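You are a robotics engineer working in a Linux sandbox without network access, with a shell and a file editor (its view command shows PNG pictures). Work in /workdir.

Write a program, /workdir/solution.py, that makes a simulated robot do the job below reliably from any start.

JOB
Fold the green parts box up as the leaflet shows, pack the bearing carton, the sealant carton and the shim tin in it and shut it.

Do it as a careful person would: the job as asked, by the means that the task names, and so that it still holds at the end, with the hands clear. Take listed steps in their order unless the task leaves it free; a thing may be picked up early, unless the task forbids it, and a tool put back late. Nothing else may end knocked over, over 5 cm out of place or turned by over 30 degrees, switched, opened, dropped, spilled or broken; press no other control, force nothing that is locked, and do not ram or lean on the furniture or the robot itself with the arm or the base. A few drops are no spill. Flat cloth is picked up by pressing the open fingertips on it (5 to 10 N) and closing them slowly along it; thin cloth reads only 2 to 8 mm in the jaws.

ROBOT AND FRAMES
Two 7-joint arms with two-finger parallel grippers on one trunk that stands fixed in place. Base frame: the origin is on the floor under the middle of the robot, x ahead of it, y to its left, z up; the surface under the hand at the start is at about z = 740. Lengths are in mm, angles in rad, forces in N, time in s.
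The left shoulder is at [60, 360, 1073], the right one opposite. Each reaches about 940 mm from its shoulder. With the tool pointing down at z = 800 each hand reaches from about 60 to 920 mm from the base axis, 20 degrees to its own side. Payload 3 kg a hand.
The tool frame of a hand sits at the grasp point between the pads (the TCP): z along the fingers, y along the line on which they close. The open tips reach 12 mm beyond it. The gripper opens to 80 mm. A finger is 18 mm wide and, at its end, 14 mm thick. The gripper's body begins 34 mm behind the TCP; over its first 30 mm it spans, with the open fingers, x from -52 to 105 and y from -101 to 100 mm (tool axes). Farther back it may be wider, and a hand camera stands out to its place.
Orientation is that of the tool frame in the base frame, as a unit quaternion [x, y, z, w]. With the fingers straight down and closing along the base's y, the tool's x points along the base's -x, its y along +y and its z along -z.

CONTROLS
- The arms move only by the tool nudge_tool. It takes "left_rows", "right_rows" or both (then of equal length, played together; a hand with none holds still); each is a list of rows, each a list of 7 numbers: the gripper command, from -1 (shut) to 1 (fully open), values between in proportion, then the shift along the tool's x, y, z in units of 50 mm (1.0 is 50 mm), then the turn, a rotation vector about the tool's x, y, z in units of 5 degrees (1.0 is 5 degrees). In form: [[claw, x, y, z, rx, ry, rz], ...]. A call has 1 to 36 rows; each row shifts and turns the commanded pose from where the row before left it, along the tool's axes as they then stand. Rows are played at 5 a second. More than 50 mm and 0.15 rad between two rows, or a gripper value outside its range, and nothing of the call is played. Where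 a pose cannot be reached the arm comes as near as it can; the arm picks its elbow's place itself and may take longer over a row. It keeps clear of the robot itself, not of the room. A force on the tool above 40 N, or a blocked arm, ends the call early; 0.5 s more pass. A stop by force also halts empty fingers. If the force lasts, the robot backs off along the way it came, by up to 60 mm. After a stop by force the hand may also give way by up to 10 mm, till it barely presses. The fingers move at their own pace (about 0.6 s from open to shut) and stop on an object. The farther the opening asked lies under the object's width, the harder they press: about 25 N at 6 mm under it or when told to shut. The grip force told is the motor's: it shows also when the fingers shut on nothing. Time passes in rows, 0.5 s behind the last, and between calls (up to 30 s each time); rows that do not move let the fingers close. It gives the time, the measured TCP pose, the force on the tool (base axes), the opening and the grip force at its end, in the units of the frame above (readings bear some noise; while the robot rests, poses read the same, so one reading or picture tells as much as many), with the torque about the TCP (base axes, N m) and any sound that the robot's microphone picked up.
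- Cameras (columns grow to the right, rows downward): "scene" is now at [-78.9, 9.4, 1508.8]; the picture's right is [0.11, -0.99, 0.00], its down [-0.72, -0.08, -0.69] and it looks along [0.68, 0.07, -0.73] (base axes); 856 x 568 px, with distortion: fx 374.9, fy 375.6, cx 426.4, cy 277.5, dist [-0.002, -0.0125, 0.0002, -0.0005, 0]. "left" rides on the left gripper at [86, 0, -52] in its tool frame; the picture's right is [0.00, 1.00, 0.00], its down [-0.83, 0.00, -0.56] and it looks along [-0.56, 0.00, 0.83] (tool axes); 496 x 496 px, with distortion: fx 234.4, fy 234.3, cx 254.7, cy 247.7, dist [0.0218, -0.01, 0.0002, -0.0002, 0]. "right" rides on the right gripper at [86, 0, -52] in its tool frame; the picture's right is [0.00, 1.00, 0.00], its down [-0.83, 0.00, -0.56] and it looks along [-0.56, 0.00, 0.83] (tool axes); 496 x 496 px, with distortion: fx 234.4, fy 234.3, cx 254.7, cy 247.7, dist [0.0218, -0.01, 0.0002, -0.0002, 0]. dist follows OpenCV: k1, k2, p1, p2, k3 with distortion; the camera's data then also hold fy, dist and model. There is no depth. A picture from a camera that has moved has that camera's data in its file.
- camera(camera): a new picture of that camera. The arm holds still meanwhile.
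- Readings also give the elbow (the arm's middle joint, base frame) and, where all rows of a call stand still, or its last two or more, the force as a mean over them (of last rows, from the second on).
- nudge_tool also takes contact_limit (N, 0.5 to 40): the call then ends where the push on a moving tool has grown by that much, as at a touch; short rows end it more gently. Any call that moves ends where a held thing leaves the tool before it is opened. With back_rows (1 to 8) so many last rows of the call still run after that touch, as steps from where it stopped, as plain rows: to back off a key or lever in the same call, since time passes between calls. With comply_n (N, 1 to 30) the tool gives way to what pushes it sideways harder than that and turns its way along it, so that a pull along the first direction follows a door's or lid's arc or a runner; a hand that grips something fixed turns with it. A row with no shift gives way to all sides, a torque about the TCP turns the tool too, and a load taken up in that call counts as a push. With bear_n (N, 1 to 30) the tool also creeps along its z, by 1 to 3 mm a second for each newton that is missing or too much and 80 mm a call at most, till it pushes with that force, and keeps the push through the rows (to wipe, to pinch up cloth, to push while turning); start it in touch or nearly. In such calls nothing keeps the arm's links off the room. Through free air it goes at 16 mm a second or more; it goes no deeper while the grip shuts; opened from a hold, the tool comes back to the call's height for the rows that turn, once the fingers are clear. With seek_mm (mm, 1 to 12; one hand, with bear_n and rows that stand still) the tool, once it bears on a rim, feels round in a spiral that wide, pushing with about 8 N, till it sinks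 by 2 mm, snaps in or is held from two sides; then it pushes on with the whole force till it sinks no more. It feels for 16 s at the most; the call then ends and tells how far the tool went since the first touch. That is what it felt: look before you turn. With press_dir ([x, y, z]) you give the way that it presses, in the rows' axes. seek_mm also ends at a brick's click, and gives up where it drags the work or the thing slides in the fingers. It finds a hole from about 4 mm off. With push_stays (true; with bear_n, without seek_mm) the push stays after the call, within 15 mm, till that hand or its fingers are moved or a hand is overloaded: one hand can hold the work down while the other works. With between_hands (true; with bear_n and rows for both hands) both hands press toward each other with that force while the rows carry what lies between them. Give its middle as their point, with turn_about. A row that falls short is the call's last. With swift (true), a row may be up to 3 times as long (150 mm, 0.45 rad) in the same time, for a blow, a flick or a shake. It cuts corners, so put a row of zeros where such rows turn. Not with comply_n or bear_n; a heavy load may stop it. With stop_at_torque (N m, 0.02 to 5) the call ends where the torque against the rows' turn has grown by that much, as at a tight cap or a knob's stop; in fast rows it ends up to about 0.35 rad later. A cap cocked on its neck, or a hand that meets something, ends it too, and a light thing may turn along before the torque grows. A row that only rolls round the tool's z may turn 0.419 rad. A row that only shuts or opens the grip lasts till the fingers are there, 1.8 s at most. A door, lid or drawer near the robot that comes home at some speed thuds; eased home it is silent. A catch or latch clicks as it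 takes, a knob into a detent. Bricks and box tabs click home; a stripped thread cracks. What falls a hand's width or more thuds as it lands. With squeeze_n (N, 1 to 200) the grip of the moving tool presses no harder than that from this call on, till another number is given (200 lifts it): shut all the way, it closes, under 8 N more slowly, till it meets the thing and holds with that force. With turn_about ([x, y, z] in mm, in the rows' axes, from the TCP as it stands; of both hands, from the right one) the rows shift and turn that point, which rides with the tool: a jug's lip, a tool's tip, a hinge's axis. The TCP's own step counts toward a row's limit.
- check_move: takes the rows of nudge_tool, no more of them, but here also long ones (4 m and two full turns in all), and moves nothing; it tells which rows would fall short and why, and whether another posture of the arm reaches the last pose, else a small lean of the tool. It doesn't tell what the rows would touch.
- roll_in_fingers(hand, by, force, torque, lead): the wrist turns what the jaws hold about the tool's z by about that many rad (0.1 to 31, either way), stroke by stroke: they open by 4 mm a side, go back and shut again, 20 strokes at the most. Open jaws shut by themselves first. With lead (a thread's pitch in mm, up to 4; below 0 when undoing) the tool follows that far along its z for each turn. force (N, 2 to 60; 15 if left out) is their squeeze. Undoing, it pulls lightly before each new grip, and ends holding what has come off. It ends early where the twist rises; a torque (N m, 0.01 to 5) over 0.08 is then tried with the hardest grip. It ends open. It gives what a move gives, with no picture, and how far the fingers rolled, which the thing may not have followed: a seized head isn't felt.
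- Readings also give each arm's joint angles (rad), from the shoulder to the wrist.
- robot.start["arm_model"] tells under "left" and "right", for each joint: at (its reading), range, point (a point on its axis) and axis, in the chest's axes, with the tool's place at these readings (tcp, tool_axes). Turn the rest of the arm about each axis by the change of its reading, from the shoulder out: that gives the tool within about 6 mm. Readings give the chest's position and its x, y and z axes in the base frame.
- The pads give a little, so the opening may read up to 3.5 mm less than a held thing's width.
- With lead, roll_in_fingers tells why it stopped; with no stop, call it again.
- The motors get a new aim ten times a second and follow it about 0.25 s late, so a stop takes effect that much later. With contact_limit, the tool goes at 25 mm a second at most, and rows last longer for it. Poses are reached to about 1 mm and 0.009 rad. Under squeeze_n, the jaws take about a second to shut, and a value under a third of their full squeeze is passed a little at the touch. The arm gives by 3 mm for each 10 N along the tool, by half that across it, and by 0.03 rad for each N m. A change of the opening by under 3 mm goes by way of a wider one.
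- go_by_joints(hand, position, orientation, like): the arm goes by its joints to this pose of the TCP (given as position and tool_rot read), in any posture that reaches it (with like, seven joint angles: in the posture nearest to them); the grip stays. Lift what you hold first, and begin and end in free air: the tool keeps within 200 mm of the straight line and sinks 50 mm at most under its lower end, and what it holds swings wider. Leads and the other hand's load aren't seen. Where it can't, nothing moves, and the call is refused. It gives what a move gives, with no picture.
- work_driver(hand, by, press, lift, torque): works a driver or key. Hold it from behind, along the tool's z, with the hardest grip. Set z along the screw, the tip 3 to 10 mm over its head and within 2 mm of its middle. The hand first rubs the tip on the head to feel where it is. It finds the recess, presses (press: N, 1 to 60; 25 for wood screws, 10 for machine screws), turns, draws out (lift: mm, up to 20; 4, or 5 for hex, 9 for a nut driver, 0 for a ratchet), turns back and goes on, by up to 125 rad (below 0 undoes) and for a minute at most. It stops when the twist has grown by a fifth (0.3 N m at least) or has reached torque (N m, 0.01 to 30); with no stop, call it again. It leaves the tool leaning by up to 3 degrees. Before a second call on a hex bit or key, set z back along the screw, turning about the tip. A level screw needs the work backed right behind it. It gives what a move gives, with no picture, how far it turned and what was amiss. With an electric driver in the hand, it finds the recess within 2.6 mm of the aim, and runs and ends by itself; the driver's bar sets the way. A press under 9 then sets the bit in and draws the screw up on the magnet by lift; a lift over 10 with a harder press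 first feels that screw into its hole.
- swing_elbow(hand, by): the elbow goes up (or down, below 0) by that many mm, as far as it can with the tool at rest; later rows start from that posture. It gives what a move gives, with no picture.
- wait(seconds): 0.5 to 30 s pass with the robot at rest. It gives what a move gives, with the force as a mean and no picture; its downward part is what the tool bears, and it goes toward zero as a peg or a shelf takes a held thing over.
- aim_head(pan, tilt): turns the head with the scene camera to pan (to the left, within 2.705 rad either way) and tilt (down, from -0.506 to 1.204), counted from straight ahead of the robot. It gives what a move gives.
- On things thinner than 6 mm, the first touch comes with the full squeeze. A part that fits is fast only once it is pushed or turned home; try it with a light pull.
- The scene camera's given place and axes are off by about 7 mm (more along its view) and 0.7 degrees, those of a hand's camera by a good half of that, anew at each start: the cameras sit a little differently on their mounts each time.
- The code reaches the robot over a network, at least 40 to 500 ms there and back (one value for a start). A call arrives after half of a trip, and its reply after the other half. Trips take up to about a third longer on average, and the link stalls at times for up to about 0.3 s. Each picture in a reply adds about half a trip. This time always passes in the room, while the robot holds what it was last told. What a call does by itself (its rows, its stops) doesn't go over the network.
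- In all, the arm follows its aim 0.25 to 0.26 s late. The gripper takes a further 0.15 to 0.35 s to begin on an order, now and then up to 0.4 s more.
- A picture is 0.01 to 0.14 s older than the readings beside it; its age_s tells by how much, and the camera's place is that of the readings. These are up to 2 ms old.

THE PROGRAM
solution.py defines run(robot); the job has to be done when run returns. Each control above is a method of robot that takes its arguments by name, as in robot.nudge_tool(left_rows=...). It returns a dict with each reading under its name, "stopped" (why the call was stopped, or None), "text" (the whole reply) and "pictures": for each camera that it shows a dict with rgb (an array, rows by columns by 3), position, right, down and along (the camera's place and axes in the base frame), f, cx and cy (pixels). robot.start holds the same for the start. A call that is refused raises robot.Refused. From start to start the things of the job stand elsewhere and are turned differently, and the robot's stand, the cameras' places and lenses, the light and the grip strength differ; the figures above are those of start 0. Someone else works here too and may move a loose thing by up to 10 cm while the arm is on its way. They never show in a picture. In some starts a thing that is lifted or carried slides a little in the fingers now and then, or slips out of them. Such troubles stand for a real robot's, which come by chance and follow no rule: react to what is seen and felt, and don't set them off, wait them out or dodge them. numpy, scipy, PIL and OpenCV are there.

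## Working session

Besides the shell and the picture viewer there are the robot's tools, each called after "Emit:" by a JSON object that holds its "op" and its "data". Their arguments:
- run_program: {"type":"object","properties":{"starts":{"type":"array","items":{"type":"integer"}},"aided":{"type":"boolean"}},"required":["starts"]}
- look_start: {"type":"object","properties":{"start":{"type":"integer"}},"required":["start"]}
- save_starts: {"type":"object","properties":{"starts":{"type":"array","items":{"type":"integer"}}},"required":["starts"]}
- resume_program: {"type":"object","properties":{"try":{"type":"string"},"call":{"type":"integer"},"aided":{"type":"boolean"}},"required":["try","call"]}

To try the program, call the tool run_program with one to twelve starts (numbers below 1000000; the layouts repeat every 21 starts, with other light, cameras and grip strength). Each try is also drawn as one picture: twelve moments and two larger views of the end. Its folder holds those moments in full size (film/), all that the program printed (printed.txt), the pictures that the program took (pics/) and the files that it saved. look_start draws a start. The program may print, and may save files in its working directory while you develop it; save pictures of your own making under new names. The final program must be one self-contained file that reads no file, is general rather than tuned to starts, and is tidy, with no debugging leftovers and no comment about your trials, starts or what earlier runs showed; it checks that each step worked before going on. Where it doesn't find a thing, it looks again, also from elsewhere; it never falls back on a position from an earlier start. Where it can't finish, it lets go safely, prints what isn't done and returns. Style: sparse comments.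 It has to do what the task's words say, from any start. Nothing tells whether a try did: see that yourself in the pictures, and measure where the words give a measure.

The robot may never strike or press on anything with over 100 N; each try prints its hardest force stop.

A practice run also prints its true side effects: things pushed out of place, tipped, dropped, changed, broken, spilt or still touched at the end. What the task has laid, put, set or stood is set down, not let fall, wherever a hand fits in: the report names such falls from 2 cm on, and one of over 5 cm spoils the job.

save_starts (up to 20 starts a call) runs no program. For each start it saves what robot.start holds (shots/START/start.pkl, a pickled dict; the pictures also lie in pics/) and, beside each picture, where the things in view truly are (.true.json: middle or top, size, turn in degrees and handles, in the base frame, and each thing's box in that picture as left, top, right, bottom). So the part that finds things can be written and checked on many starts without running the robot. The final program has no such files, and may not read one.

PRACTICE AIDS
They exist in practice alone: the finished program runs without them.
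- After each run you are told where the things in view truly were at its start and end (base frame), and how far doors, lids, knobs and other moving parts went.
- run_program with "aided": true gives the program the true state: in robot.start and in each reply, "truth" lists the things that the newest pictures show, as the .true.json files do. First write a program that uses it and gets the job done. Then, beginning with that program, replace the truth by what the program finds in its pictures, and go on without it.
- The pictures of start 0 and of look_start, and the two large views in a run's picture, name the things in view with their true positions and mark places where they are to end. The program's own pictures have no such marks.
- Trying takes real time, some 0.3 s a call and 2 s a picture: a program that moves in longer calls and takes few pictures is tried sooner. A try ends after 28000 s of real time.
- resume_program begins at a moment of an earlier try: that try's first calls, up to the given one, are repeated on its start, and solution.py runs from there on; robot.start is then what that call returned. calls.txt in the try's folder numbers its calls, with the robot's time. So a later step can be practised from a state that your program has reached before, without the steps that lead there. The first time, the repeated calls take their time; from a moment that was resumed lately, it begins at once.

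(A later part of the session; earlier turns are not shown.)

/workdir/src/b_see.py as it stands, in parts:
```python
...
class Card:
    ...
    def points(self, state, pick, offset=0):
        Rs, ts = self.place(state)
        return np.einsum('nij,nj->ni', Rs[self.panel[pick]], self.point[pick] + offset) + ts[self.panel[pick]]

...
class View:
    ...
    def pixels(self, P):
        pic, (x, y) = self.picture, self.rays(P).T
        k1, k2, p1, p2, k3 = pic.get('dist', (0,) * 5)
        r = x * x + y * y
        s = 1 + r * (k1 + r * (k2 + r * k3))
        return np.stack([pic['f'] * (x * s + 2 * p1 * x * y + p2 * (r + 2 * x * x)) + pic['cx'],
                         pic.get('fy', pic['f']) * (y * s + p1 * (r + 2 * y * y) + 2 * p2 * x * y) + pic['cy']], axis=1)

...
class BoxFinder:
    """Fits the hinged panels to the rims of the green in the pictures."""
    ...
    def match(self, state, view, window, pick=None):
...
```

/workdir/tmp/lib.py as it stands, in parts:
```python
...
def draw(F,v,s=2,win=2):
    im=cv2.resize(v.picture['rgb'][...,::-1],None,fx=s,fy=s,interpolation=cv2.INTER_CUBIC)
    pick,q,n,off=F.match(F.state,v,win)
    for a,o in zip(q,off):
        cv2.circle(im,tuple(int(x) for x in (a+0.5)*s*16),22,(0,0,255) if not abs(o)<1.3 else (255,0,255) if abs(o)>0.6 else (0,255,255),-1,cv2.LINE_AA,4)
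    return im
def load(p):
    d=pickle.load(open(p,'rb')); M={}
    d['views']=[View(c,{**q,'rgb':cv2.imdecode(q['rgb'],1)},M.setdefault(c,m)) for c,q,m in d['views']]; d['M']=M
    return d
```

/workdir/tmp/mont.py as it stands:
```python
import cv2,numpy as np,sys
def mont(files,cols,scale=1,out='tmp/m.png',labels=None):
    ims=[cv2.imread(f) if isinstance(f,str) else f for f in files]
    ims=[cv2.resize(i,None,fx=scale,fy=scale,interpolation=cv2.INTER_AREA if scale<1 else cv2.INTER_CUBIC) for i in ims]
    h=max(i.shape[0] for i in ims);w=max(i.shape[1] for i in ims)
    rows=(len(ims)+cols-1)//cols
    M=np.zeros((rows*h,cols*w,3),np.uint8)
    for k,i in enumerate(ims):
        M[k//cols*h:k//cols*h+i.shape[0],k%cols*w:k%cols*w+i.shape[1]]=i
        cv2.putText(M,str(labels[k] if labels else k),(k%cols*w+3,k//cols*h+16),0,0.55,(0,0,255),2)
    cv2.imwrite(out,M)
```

Emit:
{"op": "run_program", "data": {"starts": [10,5], "aided": true}}

```text
start 10: the program ran to its end; ended at 802 s after 306 calls; force stops 1, the hardest at 40 N; side effects: none; picture: runs/037_start10/film.png
truly, at the start (base frame, mm): green parts box middle [645.0, 199.0, 741.0], turned -2.0 degrees; bearing carton middle [709.0, -209.0, 749.0], turned -118.0 degrees; green parts box inside top [645.0, 200.0, 743.0], turned -2.0 degrees; sealant carton middle [870.0, -15.0, 750.0], turned 166.0 degrees; shim tin middle [820.0, -253.0, 749.0], turned -165.0 degrees; green parts box left side middle [527.0, 203.0, 741.0], turned to -0.0 degrees (shut 90.0, open 0.0); green parts box left back ear middle [532.0, 325.0, 741.0], turned to 0.0 degrees (shut 90.0, open 0.0); green parts box left front ear middle [523.0, 81.0, 741.0], turned to -0.0 degrees (shut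 90.0, open 0.0); green parts box back wall middle [650.0, 322.0, 741.0], turned to -0.0 degrees (shut 90.0, open 0.0); green parts box front wall middle [641.0, 76.0, 741.0], turned to -0.0 degrees (shut 90.0, open 0.0); green parts box left lid wing middle [546.0, 447.0, 741.0], turned to 0.0 degrees (shut 90.0, open 0.0); green parts box wall top middle [640.0, 46.0, 741.0], turned to -0.0 degrees (shut 90.0, open 0.0); green parts box inner wall middle [639.0, 16.0, 741.0], turned to -0.0 degrees (shut 90.0, open 0.0); green parts box lid middle [654.0, 440.0, 741.0], turned to 0.0 degrees (shut 90.0, open 0.0); green parts box right side middle [763.0, 195.0, 741.0], turned to 0.0 degrees (shut 90.0, open 0.0); green parts box right back ear middle [768.0, 317.0, 741.0], turned to 0.0 degrees (shut 90.0, open 0.0)
truly, at the end (base frame, mm): green parts box middle [635.0, 137.0, 742.0], turned 4.0 degrees; bearing carton middle [709.0, -209.0, 749.0], turned -118.0 degrees; green parts box inside top [635.0, 139.0, 743.0], turned 4.0 degrees; sealant carton middle [828.0, -186.0, 750.0], turned -179.0 degrees; shim tin middle [820.0, -253.0, 749.0], turned -165.0 degrees; green parts box wall top middle [642.0, 44.0, 795.0], turned to 89.9 degrees (shut 90.0, open 0.0); green parts box front wall middle [642.0, 40.0, 768.0], turned to 89.5 degrees (shut 90.0, open 0.0); green parts box inner wall middle [641.0, 47.0, 768.0], turned to 89.3 degrees (shut 90.0, open 0.0); green parts box left front ear middle [579.0, 39.0, 768.0], turned to 89.6 degrees (shut 90.0, open 0.0); green parts box right front ear middle [704.0, 48.0, 768.0], turned to 89.6 degrees (shut 90.0, open 0.0); green parts box lid middle [617.0, 377.0, 741.0], turned to 0.0 degrees (shut 90.0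, open 0.0); green parts box left side middle [543.0, 130.0, 768.0], turned to 89.3 degrees (shut 90.0, open 0.0); green parts box left lid wing middle [509.0, 373.0, 742.0], turned to 0.0 degrees (shut 90.0, open 0.0); green parts box left back ear middle [565.0, 229.0, 768.0], turned to 81.9 degrees (shut 90.0, open 0.0); green parts box right side middle [726.0, 144.0, 768.0], turned to 89.3 degrees (shut 90.0, open 0.0); green parts box lid flap middle [609.0, 491.0, 742.0], turned to 0.1 degrees (shut 90.0, open 0.0)
truly, parts that move: green parts box left side turns from 90 (shut) to 0 (open) degrees: -0 at the start, -0 to 147.6 on the way, 89.3 at the end; green parts box left back ear turns from 90 (shut) to 0 (open) degrees: 0 at the start, -31.1 to 144.1 on the way, 81.9 at the end; green parts box left front ear turns from 90 (shut) to 0 (open) degrees: -0 at the start, -30.3 to 144.4 on the way, 89.6 at the end; green parts box back wall turns from 90 (shut) to 0 (open) degrees: -0 at the start, -0.9 to 2 on the way, -0 at the end; green parts box front wall turns from 90 (shut) to 0 (open) degrees: -0 at the start, -0 to 90.6 on the way, 89.5 at the end; green parts box left lid wing turns from 90 (shut) to 0 (open) degrees: 0 at the start, 0 to 0.1 on the way, 0 at the end; green parts box wall top turns from 90 (shut) to 0 (open) degrees: -0 at the start, -0.6 to 97.3 on the way, 89.9 at the end; green parts box inner wall turns from 90 (shut) to 0 (open) degrees: -0 at the start, -0.5 to 109.8 on the way, 89.3 at the end
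 np.float64(-13.459582232395874), array([-27.2,   6.5]), np.float64(56.0)) 31.4
  brought True [ 784.5 -186.   759.3]
  off bearing carton [ 3.3 -1.6 -0.4]
t73 L2 q0.89 [645.1 200.2  -1.8] err [0.1 1.2 0.2] 
t95 L3 q0.94 [640.1 130.   -2. ] err [ 0.1  1.  -0. ] 
  bear [-6.6 -1.5 -1.1] [ 0.  -1.  -0.8]
  bear [-5.2 -1.3 -1.1] [-1.9  0.9 -1.3]
t160 L4 q0.88 [641.4 128.5   1.5] err [-0.6  1.5  0.5] LS=87/87
  bear [ 4.8  0.2 -1.6] [-0.6  2.4 -0.8]
  bear [ 3.2 -1.3 -1.8] [-0.2  0.9  0. ]
t226 L5 q0.86 [637.6 129.7   3.2] err [-0.4  1.7  0.2] RS=86
t284 L6 q0.82 [637.7 129.6   3.2] err [-0.3  1.6  0.2] LBE=81/83 RBE=81
t352 L7 q0.70 [639.1 130.1   3.5] err [0.1 2.1 0.5] LFE=-20/83 RFE=80/85
t397 L8 q0.72 [640.1 130.5   3.8] err [0.1 1.5 0.8] LFE=80/86 RFE=79/85
  ! t413 stopped in row 2 (left hand): the force on the tool passed its limit at 40 N (the readings are from after the stop); the commanded pose is now the mea
  MISS [('fold', 913), ('achieve', 616), ('raise_front', 762), ('hold', 636)]
t422 L9 q0.72 [639.5 130.1   3.7] err [-0.5  1.1  0.7] FW=3/0 LFE=80/86 RFE=254/85
  bear [ 1.9 -2.3  0.2] [-0.2 -5.1  0.5]
  bear [ 0.6 -3.   1. ] [ -0.  -16.9   0.1]
t479 L10 q0.78 [641.7 130.8   4. ] err [0.7 1.8 1. ] FW=34/38 LFE=77/86 RFE=254/85
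  ! t532 heard: click, click
  lean [ 1.5  1.8 10.4] 9.5 2
  lean [-0.5  1.3 23.9] 9.5 2
  lean [-3.2 -0.3 31.8] 9.5 2
  lean [-1.5  0.2 34.6] 9.5 2
  lean [-1.9 -2.4 34.2] 9.5 2
  lean [ 2.1  0.8 33.9] 9.5 2
t585 L11 q0.79 [635.4 131.8   3.6] err [-1.6  1.8 -0.4] FW=85/90 WT=-0/90 IW=92/90 LFE=77/90 RFE=254/90
  lean [ 0.7 -0.2 10.8] 9.5 2
  lean [-4.7 -5.6 28.9] 9.5 2
  lean [-1.6 -1.1 30.1] 9.5 2
  lean [-0.5 -1.1 34.4] 9.5 2
  lean [ 0.9 -0.6 36.8] 9.5 2
  lean [ 0.3  0.7 34.6] 9.5 2
t656 L12 q0.69 [636.2 134.1   3.8] err [-0.8  2.1 -0.2] FW=84/90 WT=-0/90 IW=99/90 LFE=82/90 RFE=254/90
  lean [ 0.   0.2 12. ] 9.1 2
  lean [ 0.1 -1.6 27. ] 9.1 2
  lean [-3.1 -3.7 33.2] 9.1 2
  lean [-0.2 -1.1 34.3] 9.1 2
  lean [ 2.2  1.7 33.2] 9.1 2
  lean [-1.5 -1.9 36.3] 9.1 2
t724 L13 q0.66 [635.5 136.6   3.9] err [-0.5  1.6 -0.1] FW=84/90 WT=-0/90 IW=99/89 LFE=82/90 RFE=254/90
  lean [3.3 0.7 8.5] 9.4 2
  lean [-2.9 -3.6 26.5] 9.4 2
  lean [-3.  -2.  32.8] 9.4 2
  lean [ 3.9  2.1 32. ] 9.4 2
  lean [ 0.3  0.2 35.2] 9.4 2
  lean [-2.7 -0.3 37.5] 9.4 2
t792 L14 q0.60 [634.7 139.1   4.5] err [-0.3  2.1  0.5] FW=86/90 WT=95/90 IW=95/89 LFE=82/90 RFE=254/90
Not done: fold the box, pack it, shut it (locking the front wall did not work).

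start 5: the program ran to its end; ended at 578 s after 198 calls; force stops 0; side effects: none; picture: runs/037_start5/film.png
truly, at the start (base frame, mm): green parts box middle [704.0, 273.0, 741.0], turned 19.0 degrees; bearing carton middle [578.0, 50.0, 749.0], turned -155.0 degrees; green parts box inside top [704.0, 274.0, 743.0], turned 19.0 degrees; sealant carton middle [726.0, -88.0, 750.0], turned 59.0 degrees; shim tin middle [903.0, -90.0, 749.0], turned -134.0 degrees; green parts box left back ear middle [552.0, 350.0, 741.0], turned to 0.0 degrees (shut 90.0, open 0.0); green parts box left lid wing middle [522.0, 468.0, 741.0], turned to 0.0 degrees (shut 90.0, open 0.0); green parts box back wall middle [664.0, 389.0, 741.0], turned to -0.0 degrees (shut 90.0, open 0.0); green parts box left side middle [593.0, 234.0, 741.0], turned to 0.0 degrees (shut 90.0, open 0.0); green parts box lid middle [625.0, 500.0, 741.0], turned to 0.0 degrees (shut 90.0, open 0.0); green parts box left front ear middle [633.0, 118.0, 741.0], turned to -0.0 degrees (shut 90.0, open 0.0); green parts box right back ear middle [775.0, 427.0, 741.0], turned to 0.0 degrees (shut 90.0, open 0.0); green parts box lid flap middle [588.0, 608.0, 741.0], turned to 0.0 degrees (shut 90.0, open 0.0); green parts box inner wall middle [764.0, 100.0, 741.0], turned to -0.0 degrees (shut 90.0, open 0.0); green parts box right lid wing middle [726.0, 539.0, 741.0], turned to 0.0 degrees (shut 90.0, open 0.0); green parts box right side middle [816.0, 311.0, 741.0], turned to 0.0 degrees (shut 90.0, open 0.0)
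truly, at the end (base frame, mm): green parts box middle [638.0, 128.0, 742.0], turned 3.0 degrees; bearing carton middle [698.0, -247.0, 749.0], turned 180.0 degrees; green parts box inside top [638.0, 130.0, 743.0], turned 3.0 degrees; sealant carton middle [612.0, -235.0, 750.0], turned 90.0 degrees; shim tin middle [794.0, -246.0, 749.0], turned -134.0 degrees; green parts box left front ear middle [581.0, 30.0, 769.0], turned to 86.4 degrees (shut 90.0, open 0.0); green parts box right front ear middle [708.0, 36.0, 769.0], turned to 84.7 degrees (shut 90.0, open 0.0); green parts box front wall middle [646.0, 5.0, 742.0], turned to 0.0 degrees (shut 90.0, open 0.0); green parts box lid middle [624.0, 369.0, 742.0], turned to 0.0 degrees (shut 90.0, open 0.0); green parts box wall top middle [647.0, -25.0, 742.0], turned to -0.3 degrees (shut 90.0, open 0.0); green parts box left side middle [546.0, 123.0, 768.0], turned to 87.5 degrees (shut 90.0, open 0.0); green parts box inner wall middle [649.0, -54.0, 742.0], turned to 0.3 degrees (shut 90.0, open 0.0); green parts box left lid wing middle [516.0, 366.0, 742.0], turned to 0.1 degrees (shut 90.0, open 0.0); green parts box left back ear middle [569.0, 221.0, 769.0], turned to 83.4 degrees (shut 90.0, open 0.0); green parts box right side middle [731.0, 134.0, 768.0], turned to 87.1 degrees (shut 90.0, open 0.0); green parts box lid flap middle [617.0, 482.0, 742.0], turned to -0.0 degrees (shut 90.0, open 0.0)
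truly, parts that move: green parts box left back ear turns from 90 (shut) to 0 (open) degrees: 0 at the start, -30.1 to 144.2 on the way, 83.4 at the end; green parts box left lid wing turns from 90 (shut) to 0 (open) degrees: 0 at the start, 0 to 0.1 on the way, 0.1 at the end; green parts box back wall turns from 90 (shut) to 0 (open) degrees: -0 at the start, -0.5 to 0.1 on the way, -0 at the end; green parts box left side turns from 90 (shut) to 0 (open) degrees: 0 at the start, 0 to 147.4 on the way, 87.5 at the end; green parts box lid turns from 90 (shut) to 0 (open) degrees: 0 at the start, -0.1 to 0.5 on the way, 0 at the end; green parts box left front ear turns from 90 (shut) to 0 (open) degrees: -0 at the start, -30.1 to 146 on the way, 86.4 at the end; green parts box right back ear turns from 90 (shut) to 0 (open) degrees: 0 at the start, -27.9 to 143.9 on the way, 83.4 at the end; green parts box lid flap turns from 90 (shut) to 0 (open) degrees: 0 at the start, 0 to 0 on the way, -0 at the end
t17 L1 q0.98 [704.7 272.5  18.9] err [ 0.7 -0.5 -0.1] 
  mounts [-2.5, -3.08, 0.41, 0.08, 0.49, 0.14] [2.21, 0.72, -4.48, 0.09, 0.22, -0.23]
t48 take seal right (array([724.7, -87.5, 760.5]), np.float64(58.56666734751411), array([-0., -0.]), np.float64(56.0)) 31.3
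  brought True [ 612.  -234.   760.5]
t81 take bear right (array([576.6,  49.5, 760.5]), np.float64(25.38455938437687), array([-0., -0.]), np.float64(76.0)) 51.6
  brought True [ 696.  -246.   760.5]
t118 take shim right (array([896.5, -92.3, 759.4]), np.float64(195.0), array([-33.8,  -9.1]), np.float64(77.0)) 52.4
  brought True [ 786.2 -247.6  759.4]
  off sealant carton [-3.2  1.2 -0.1]
t147 L2 q0.99 [704.4 272.6  18.9] err [ 0.4 -0.4 -0.1] 
t173 L3 q0.99 [639.1 130.6  -2.1] err [ 0.1  0.6 -0.1] 
  bear [-6.5 -1.1 -0.4] [-0.6 -1.1 -1.3]
  bear [-4.3 -0.5 -2.2] [-2.4  0.1 -1.9]
t239 L4 q0.95 [640.5 128.6   1.6] err [ 0.5 -0.4 -0.4] LS=87/87
  bear [ 5.1 -1.  -2.4] [-0.8  0.7 -1. ]
  bear [ 3.1 -0.8 -2.5] [-1.2  0.  -1.4]
t306 L5 q0.87 [637.3 128.8   3.1] err [0.3 0.8 0.1] RS=86/87
t364 L6 q0.87 [639.1 128.5   3.2] err [1.1 0.5 0.2] LBE=83/84 RBE=84
t430 L7 q0.80 [638.4 128.7   3.1] err [0.4 0.7 0.1] LFE=-20/83 RFE=80/85
t478 L8 q0.85 [638.4 128.7   3.1] err [-0.6  0.7  0.1] LFE=84/86 RFE=33/85
t522 L9 q0.78 [637.9 128.7   2.9] err [-0.1  0.7 -0.1] LFE=-20/86 RFE=80/85
t568 L10 q0.78 [638.3 128.5   3.1] err [0.3 0.5 0.1] LFE=-20/86 RFE=80/85
Not done: fold the box, pack it, shut it (folding the ears in did not work).
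```

```bash
cd /workdir && cat > tmp/t6.py <<'EOF'
from lib import *
ims=[]
for p in sys.argv[1:]:
    d=load(p); F=BoxFinder(); F.state=d['after']
    ims+=[draw(F,v,1.5) for v in d['views']]
mont(ims,2 if len(ims)<=4 else 4 if len(ims)>6 else 3,0.8 if len(ims)<=6 else 0.65)
EOF
python3 tmp/t6.py runs/037_start10/look07.pkl runs/037_start10/look11.pkl
```

```text
(no output)
```

View /workdir/tmp/m.png

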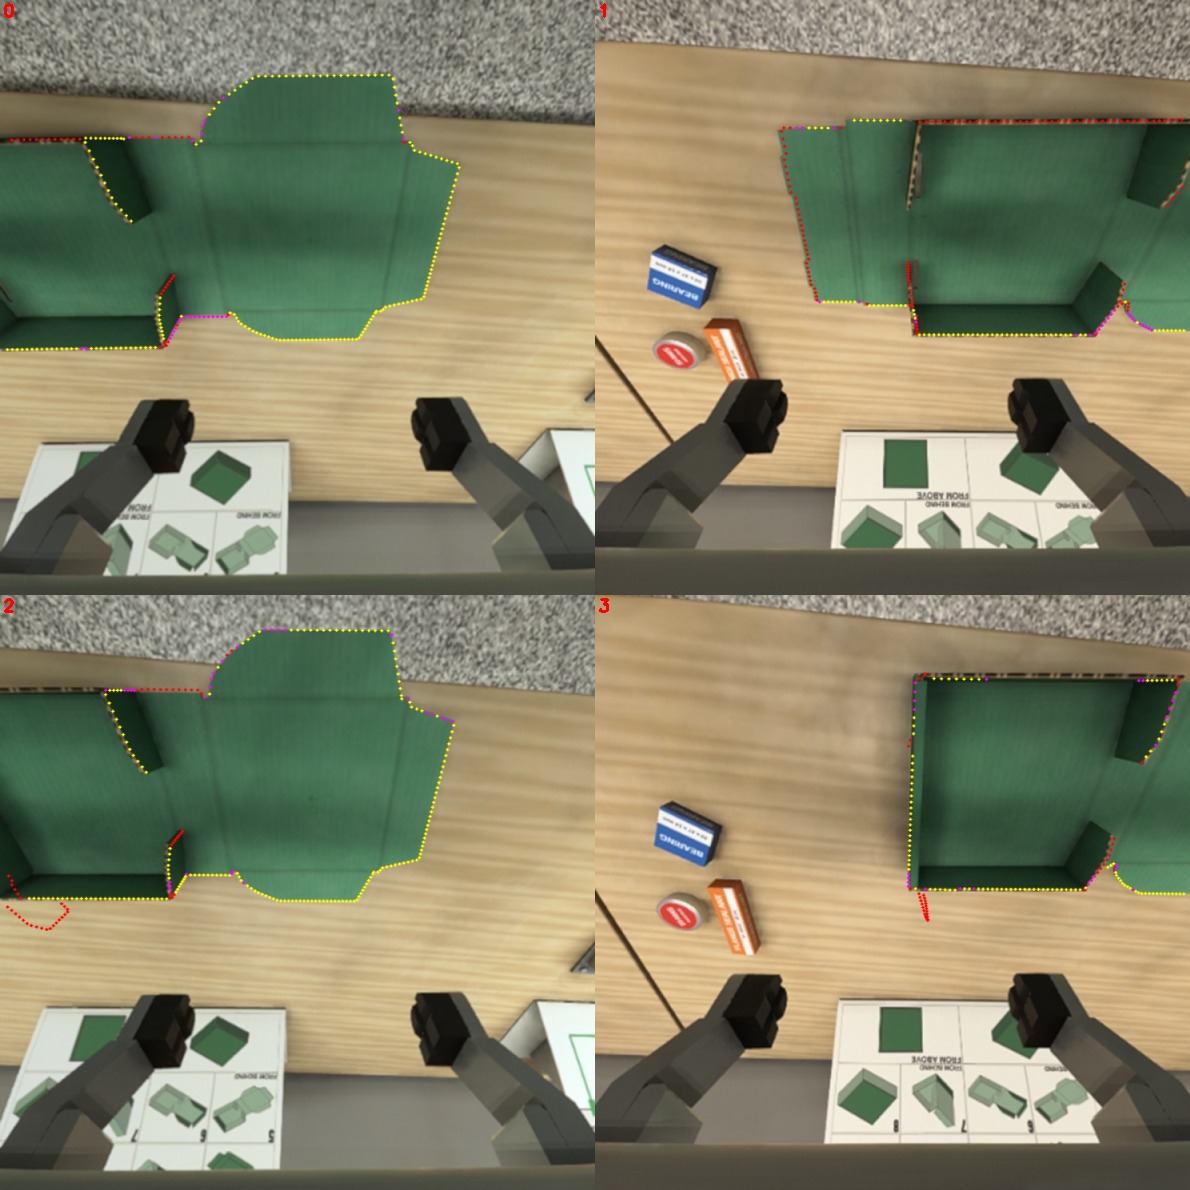

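```bash
cd /workdir && cat > tmp/t12.py <<'EOF'
from lib import *
np.set_printoptions(precision=2)
for p in sorted(glob.glob('runs/03[67]_start*/look01.pkl')):
  for extra in (0,1):
    d=load(p); F=BoxFinder(); C=F.card; st=d['after']
    f0={id(v):(v.picture['f'],v.picture.get('fy',v.picture['f'])) for v in d['views']}
    x=np.concatenate([st[:3],d['M']['left'],d['M']['right'],[0,0,0]])
    def setx(x):
        st[:3]=x[:3]; d['M']['left'][:]=x[3:9]; d['M']['right'][:]=x[9:15]
        for v in d['views']:
            k=1+x[15+(v.camera=='right')]/100*extra; v.picture['f'],v.picture['fy']=f0[id(v)][0]*k,f0[id(v)][1]*k
    for win in (7,5,4,4):
        setx(x); M=[]
        for v in d['views']:
            pick,q,n,o=F.match(st,v,win); ok=np.isfinite(o); M.append((v,pick[ok],q[ok]+o[ok,None]*n[ok],n[ok]))
        def err(x):
            setx(x); P=C.points(st,slice(None))
            return np.concatenate([((v.pixels(P[p])-q)*n).sum(1) for v,p,q,n in M]+[x[3:15]/np.array([3,3,3,.4,.4,.4]*2),x[15:]])
        s=least_squares(err,x,loss='soft_l1',f_scale=1,max_nfev=8); x=s.x
    b=d['truth']['green parts box']
    r=np.split(s.fun,np.cumsum([len(m[1]) for m in M]))[:-1]
    print(p[5:16],extra,'rms',[round(float(np.sqrt(np.mean(np.minimum(a**2,4)))),2) for a in r],x[:3]-[*b['centre'][:2],b['yaw']],x[3:17])
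EOF
python3 tmp/t12.py
```

```text
036_start10 0 rms [0.43, 0.64, 0.43, 0.57, 0.53, 0.7] [-0.23  0.88  0.12] [ 1.36 -3.36 -0.29 -0.35 -0.29 -0.13  0.5   4.27  1.68  0.21 -0.31  0.09  0.    0.  ]
036_start10 1 rms [0.42, 0.6, 0.36, 0.53, 0.54, 0.67] [-0.29  0.88  0.12] [ 1.33 -2.81  1.38 -0.49 -0.28 -0.12  0.72  5.14  4.53 -0.   -0.28  0.08 -0.72 -1.15]
036_start3/ 0 rms [0.33, 0.41, 0.29, 0.45, 0.36, 0.5] [ 0.11 -0.22  0.51] [-1.43  1.46 -1.2  -0.21 -0.28  0.1   4.08  1.32 -4.07  0.06 -0.23 -0.3   0.    0.  ]
036_start3/ 1 rms [0.31, 0.4, 0.27, 0.41, 0.35, 0.5] [ 0.15 -0.2   0.51] [-1.32  1.01 -2.49 -0.1  -0.26  0.09  4.    0.9  -5.48  0.16 -0.24 -0.29  0.56  0.57]
036_start5/ 0 rms [0.26, 0.32, 0.26, 0.34, 0.34, 0.43] [ 0.68 -0.57 -0.04] [-2.67 -3.2   0.45  0.09  0.47  0.19  1.95  1.14 -4.43  0.03  0.17 -0.25  0.    0.  ]
036_start5/ 1 rms [0.26, 0.3, 0.25, 0.34, 0.35, 0.43] [ 0.7  -0.58 -0.04] [-2.62 -3.26  0.21  0.11  0.48  0.19  1.88  0.46 -6.14  0.17  0.16 -0.24  0.1   0.69]
037_start10 0 rms [0.46, 0.62, 0.46, 0.56, 0.52, 0.72] [-0.25  0.86  0.12] [ 1.42 -3.37 -0.32 -0.36 -0.28 -0.13  0.51  4.25  1.68  0.21 -0.31  0.09  0.    0.  ]
037_start10 1 rms [0.45, 0.58, 0.39, 0.52, 0.53, 0.69] [-0.3   0.85  0.13] [ 1.43 -2.78  1.56 -0.51 -0.27 -0.11  0.73  5.09  4.46  0.   -0.28  0.08 -0.81 -1.12]
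037_start5/ 0 rms [0.25, 0.27, 0.27, 0.33, 0.38, 0.42] [ 0.76 -0.55 -0.07] [-2.53 -3.08  0.44  0.08  0.48  0.15  2.17  0.69 -4.43  0.09  0.21 -0.24  0.    0.  ]
037_start5/ 1 rms [0.24, 0.27, 0.26, 0.33, 0.36, 0.43] [ 0.77 -0.58 -0.06] [-2.6  -2.93  0.92  0.05  0.47  0.15  2.13  0.21 -5.67  0.19  0.21 -0.23 -0.2   0.5 ]
```

```bash
cd /workdir && cat tmp/ll.py; python3 tmp/ll.py 037_start10 398 440 | cut -c1-260; grep -n "t413\|stopped in row 2" runs/037_start10/log.txt | cut -c1-100; python3 - <<'EOF'
import json
for l in open('/workdir/runs/037_start10/log.txt'):
    d=json.loads(l)
    if d['stopped'] and '40' in d['text'][:200]: print(d['text'][:900])
EOF
```

```text
import json,sys,numpy as np
np.set_printoptions(precision=1,suppress=True,linewidth=220)
L=[json.loads(l) for l in open(sys.argv[1]+'/log.txt')]
a,b=float(sys.argv[2]),float(sys.argv[3])
for r in L:
    if a<=r['t']<=b:
        print('t%.0f'%r['t'],*[' '.join([h[0].upper(),str(np.array(r[h+'_position'])),str(np.array(r[h+'_force'])),'w%.0f'%r[h+'_grip_width']]) for h in('left','right')],'STOP' if r['stopped'] else '')
113:{"stopped": "stopped in row 2 (left hand): the force on the tool passed its limit at 40 N (the r
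144:{"stopped": "stopped in row 2 (right hand): the held thing left the tool; the commanded pose is Traceback (most recent call last):
  File "/workdir/tmp/ll.py", line 3, in <module>
    L=[json.loads(l) for l in open(sys.argv[1]+'/log.txt')]
                              ~~~~^^^^^^^^^^^^^^^^^^^^^^^^
FileNotFoundError: [Errno 2] No such file or directory: '037_start10/log.txt'
```

View /workdir/runs/037_start10/film.png

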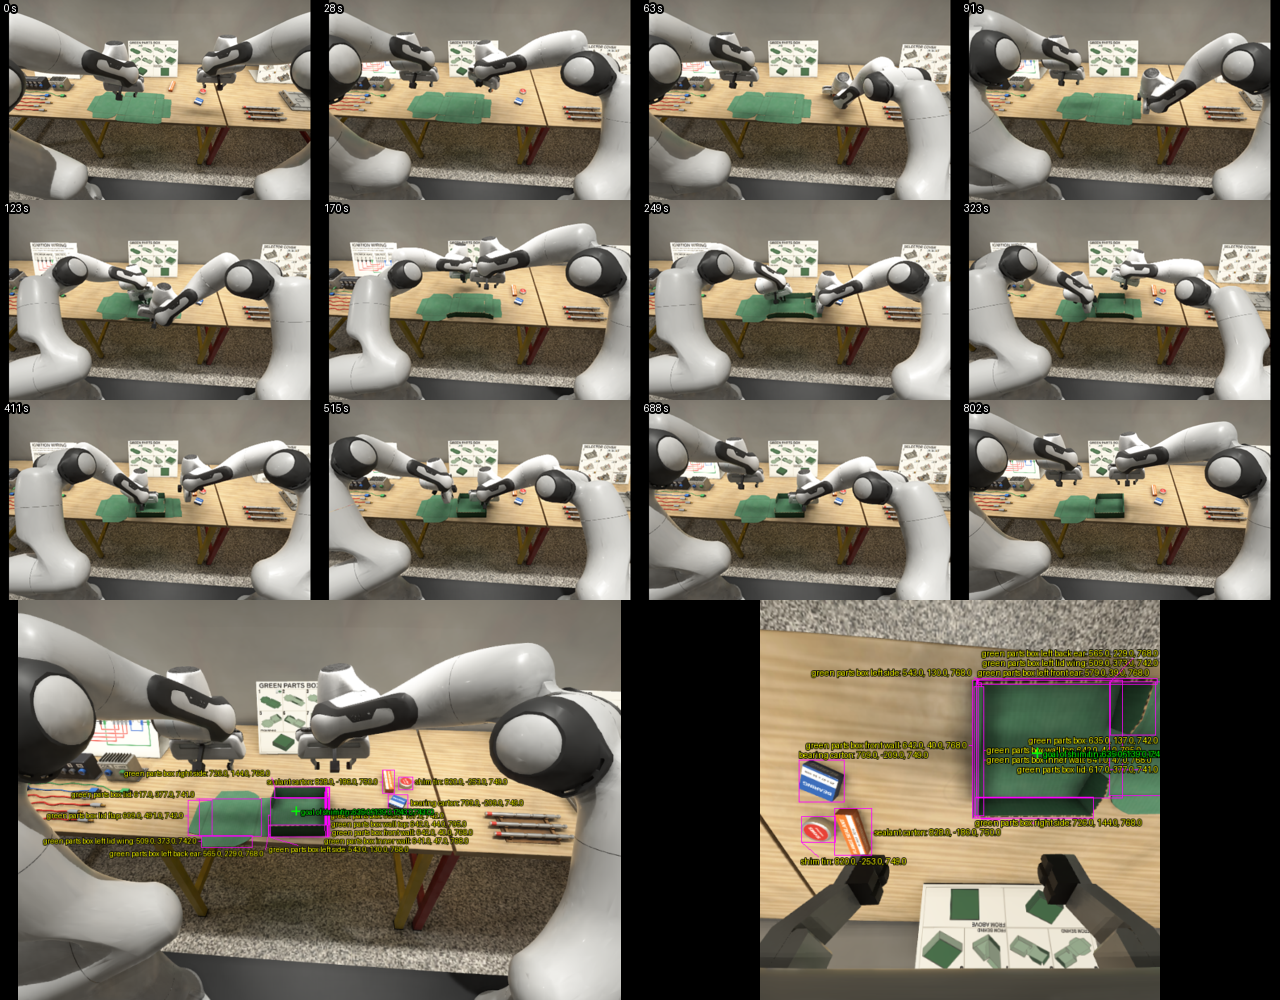

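```bash
cd /workdir && python3 tmp/ll.py runs/037_start10 398 440 | cut -c1-260; python3 tmp/ll.py runs/037_start10 480 560 | cut -c1-260
```

```text
t407 L [606.6 367.  960.4] [-0.7 -0.4 -0.9] w80 R [656.  -99.5 849.4] [0.  0.  0.5] w0 
t411 L [636.  179.8 764.8] [0.1 0.2 0.2] w0 R [655.9 -98.9 849.4] [-0.3  0.8  0.7] w0 
t412 L [636.7 180.6 756.1] [0.5 0.  0.6] w0 R [655.9 -98.9 849.4] [0.7 0.5 0. ] w0 
t413 L [636.9 180.8 755.3] [ 1.1 -1.   1.1] w1 R [655.9 -98.9 849.4] [-0.1  0.2  0.5] w0 STOP
t415 L [637.6 183.6 868.5] [ 0.5  1.  -0.2] w0 R [656.1 -98.8 849.2] [ 0.6 -0.2  0. ] w0 
t416 L [637.7 183.2 868.6] [-1.  -0.1 -0.1] w0 R [656.1 -99.  869.5] [ 0.4 -0.1  0.3] w0 
t418 L [604.  364.  961.5] [-0.7  0.4  0.4] w80 R [655.8 -98.8 869.2] [-0.3 -0.3 -0.2] w0 
t422 L [603.8 363.8 961.7] [-0.2  0.2  0.5] w80 R [626.1  19.9 959.3] [-0.2 -0.4 -0.5] w80 
t433 L [603.9 363.7 961.7] [-0.5 -0.2  0.5] w80 R [654.6 -99.4 849.7] [-0.1 -0.1  0.4] w0 
t436 L [635.3 182.1 763.9] [-0.1 -0.2  0. ] w0 R [654.9 -99.2 849.9] [-1.2  0.1  0.5] w0 
t437 L [635.9 180.8 755.7] [ 0.   0.6 -0.3] w0 R [654.8 -99.3 849.9] [-0.3  0.5 -0.1] w0 
t440 L [636.4 180.6 755.3] [-3.5  0.6 20.7] w0 R [654.4 -99.4 850.2] [-0.5  0.   0.4] w0 
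t488 L [605.6 366.9 959.4] [-0.2  0.1  0.3] w80 R [ 658.4 -108.1  853.1] [0.4 1.7 0.3] w64 
t493 L [632.9 253.8 766.8] [ 0.3 -0.5  0.1] w0 R [ 658.4 -108.1  853.1] [ 0.4 -0.6 -0.2] w64 
t494 L [632.2 255.1 756.8] [-1.8  0.7  3.5] w0 R [ 658.4 -108.1  853.2] [1.  0.  0.2] w64 
t497 L [632.2 254.9 756.3] [-4.2  1.1 24.6] w0 R [ 658.  -108.2  853.5] [ 0.8 -0.1  0.1] w64 
t502 L [632.2 254.9 756.3] [-4.4  1.3 23.8] w0 R [650.   25.6 833.9] [ 1.4 -4.   1.2] w63 
t506 L [632.3 254.9 756.3] [-3.7  1.3 23.4] w0 R [648.1  39.3 780.9] [-1.3  0.7  3.3] w64 
t507 L [631.8 253.4 843. ] [ 0.9  0.6 -0.4] w0 R [648.9  38.8 779.6] [-0.3  1.8  3.1] w64 
t509 L [631.8 253.6 843.2] [-0.3  0.6  0.2] w0 R [648.7  39.  776.6] [0.4 0.8 3.2] w44 
t511 L [631.8 253.6 843.1] [ 0.4 -0.3 -0.4] w0 R [648.7  39.  776.6] [-0.7  1.5  3.1] w44 
t513 L [631.9 253.5 843.1] [-0.5 -0.7  0.1] w0 R [648.6  37.6 774.8] [0.  0.2 1.1] w26 STOP
t515 L [631.8 253.6 843.1] [-0.2  0.6 -0.3] w0 R [648.8  37.9 775.9] [ 0.6 -0.5  2.4] w27 
t517 L [631.7 253.5 843.2] [ 0.3  0.  -0.1] w0 R [648.9  39.  773.9] [-1.1 -1.   7.2] w18 
t518 L [631.7 253.5 843.2] [ 0.7  0.5 -0.6] w0 R [649.   38.9 773.9] [-0.5 -0.4  6.7] w18 
t519 L [631.7 253.4 843.3] [0.  0.4 0.3] w0 R [649.   38.9 773.9] [-1.8 -3.1 10.5] w18 
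t521 L [631.7 253.5 843.3] [0.2 0.2 0.6] w0 R [649.   39.1 773.8] [-0.7 -2.4  9.8] w18 
t522 L [631.8 253.5 843.2] [-0.9 -1.   0. ] w0 R [649.   38.8 773.8] [1.3 1.3 5.1] w18 
t524 L [631.8 253.5 843.2] [ 0.6 -0.2  0.2] w0 R [649.   38.8 773.8] [ 0.6 -2.3  6.2] w18 
t525 L [631.9 253.5 843.1] [-0.4  0.2 -0.6] w0 R [647.8  39.1 774.9] [-0.7  0.3  0.7] w17 
t527 L [631.9 253.5 843.1] [-0.5 -0.2  0.4] w0 R [647.9  38.7 774.9] [-0.3 -0.4  0.7] w9 
t528 L [631.9 253.5 843.1] [ 0.4 -0.3  0.3] w0 R [647.9  38.8 774.9] [1.  0.4 0.4] w9 
t530 L [631.9 253.5 843.1] [-0.4  0.9  0.1] w0 R [647.9  38.8 774.9] [-0.6  0.1  0.2] w9 
t532 L [631.8 253.5 843.2] [-0.1  0.3 -0.1] w0 R [649.6  39.7 767. ] [-0.1  0.4  8.9] w10 
t534 L [631.7 253.5 843.2] [ 0.5 -0.4  1. ] w0 R [648.5  39.5 763.2] [ 1.5  1.8 10.4] w10 
t535 L [631.7 253.5 843.2] [-0.8 -0.1 -0.2] w0 R [648.5  39.4 763.1] [ 1.8  1.6 10.6] w10 
t538 L [631.5 253.5 843.4] [ 0.   0.4 -0.1] w0 R [648.7  39.4 762.5] [-0.5  1.3 23.9] w10 
t540 L [631.5 253.5 843.4] [ 0.7  0.  -0.5] w0 R [648.7  39.3 762.3] [ 0.6  1.3 24.4] w10 
t541 L [631.6 253.5 843.7] [-0.5 -0.1  0.5] w0 R [648.7  39.2 761.7] [-3.2 -0.3 31.8] w10 
t545 L [631.6 253.5 843.7] [ 0.6  0.5 -1. ] w0 R [648.8  39.1 761.6] [-1.8  0.5 32.8] w10 
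t547 L [631.6 253.5 843.7] [ 0.4  0.3 -0.1] w0 R [648.8  39.1 761.6] [-1.5  0.2 34.6] w10 
t550 L [631.6 253.5 843.7] [ 0.1 -0.7  0.2] w0 R [648.9  39.1 761.6] [-0.8 -0.2 34.6] w10 
t552 L [631.6 253.4 843.7] [-0.4 -1.   0.1] w0 R [648.9  39.1 761.6] [-1.9 -2.4 34.2] w10 
t555 L [631.6 253.5 843.7] [ 0.3 -0.9 -0.4] w0 R [648.9  39.2 761.6] [-1.1 -2.1 36. ] w10 
t556 L [631.7 253.5 843.6] [0.1 0.3 0. ] w0 R [648.9  39.2 761.6] [ 2.1  0.8 33.9] w10 
```

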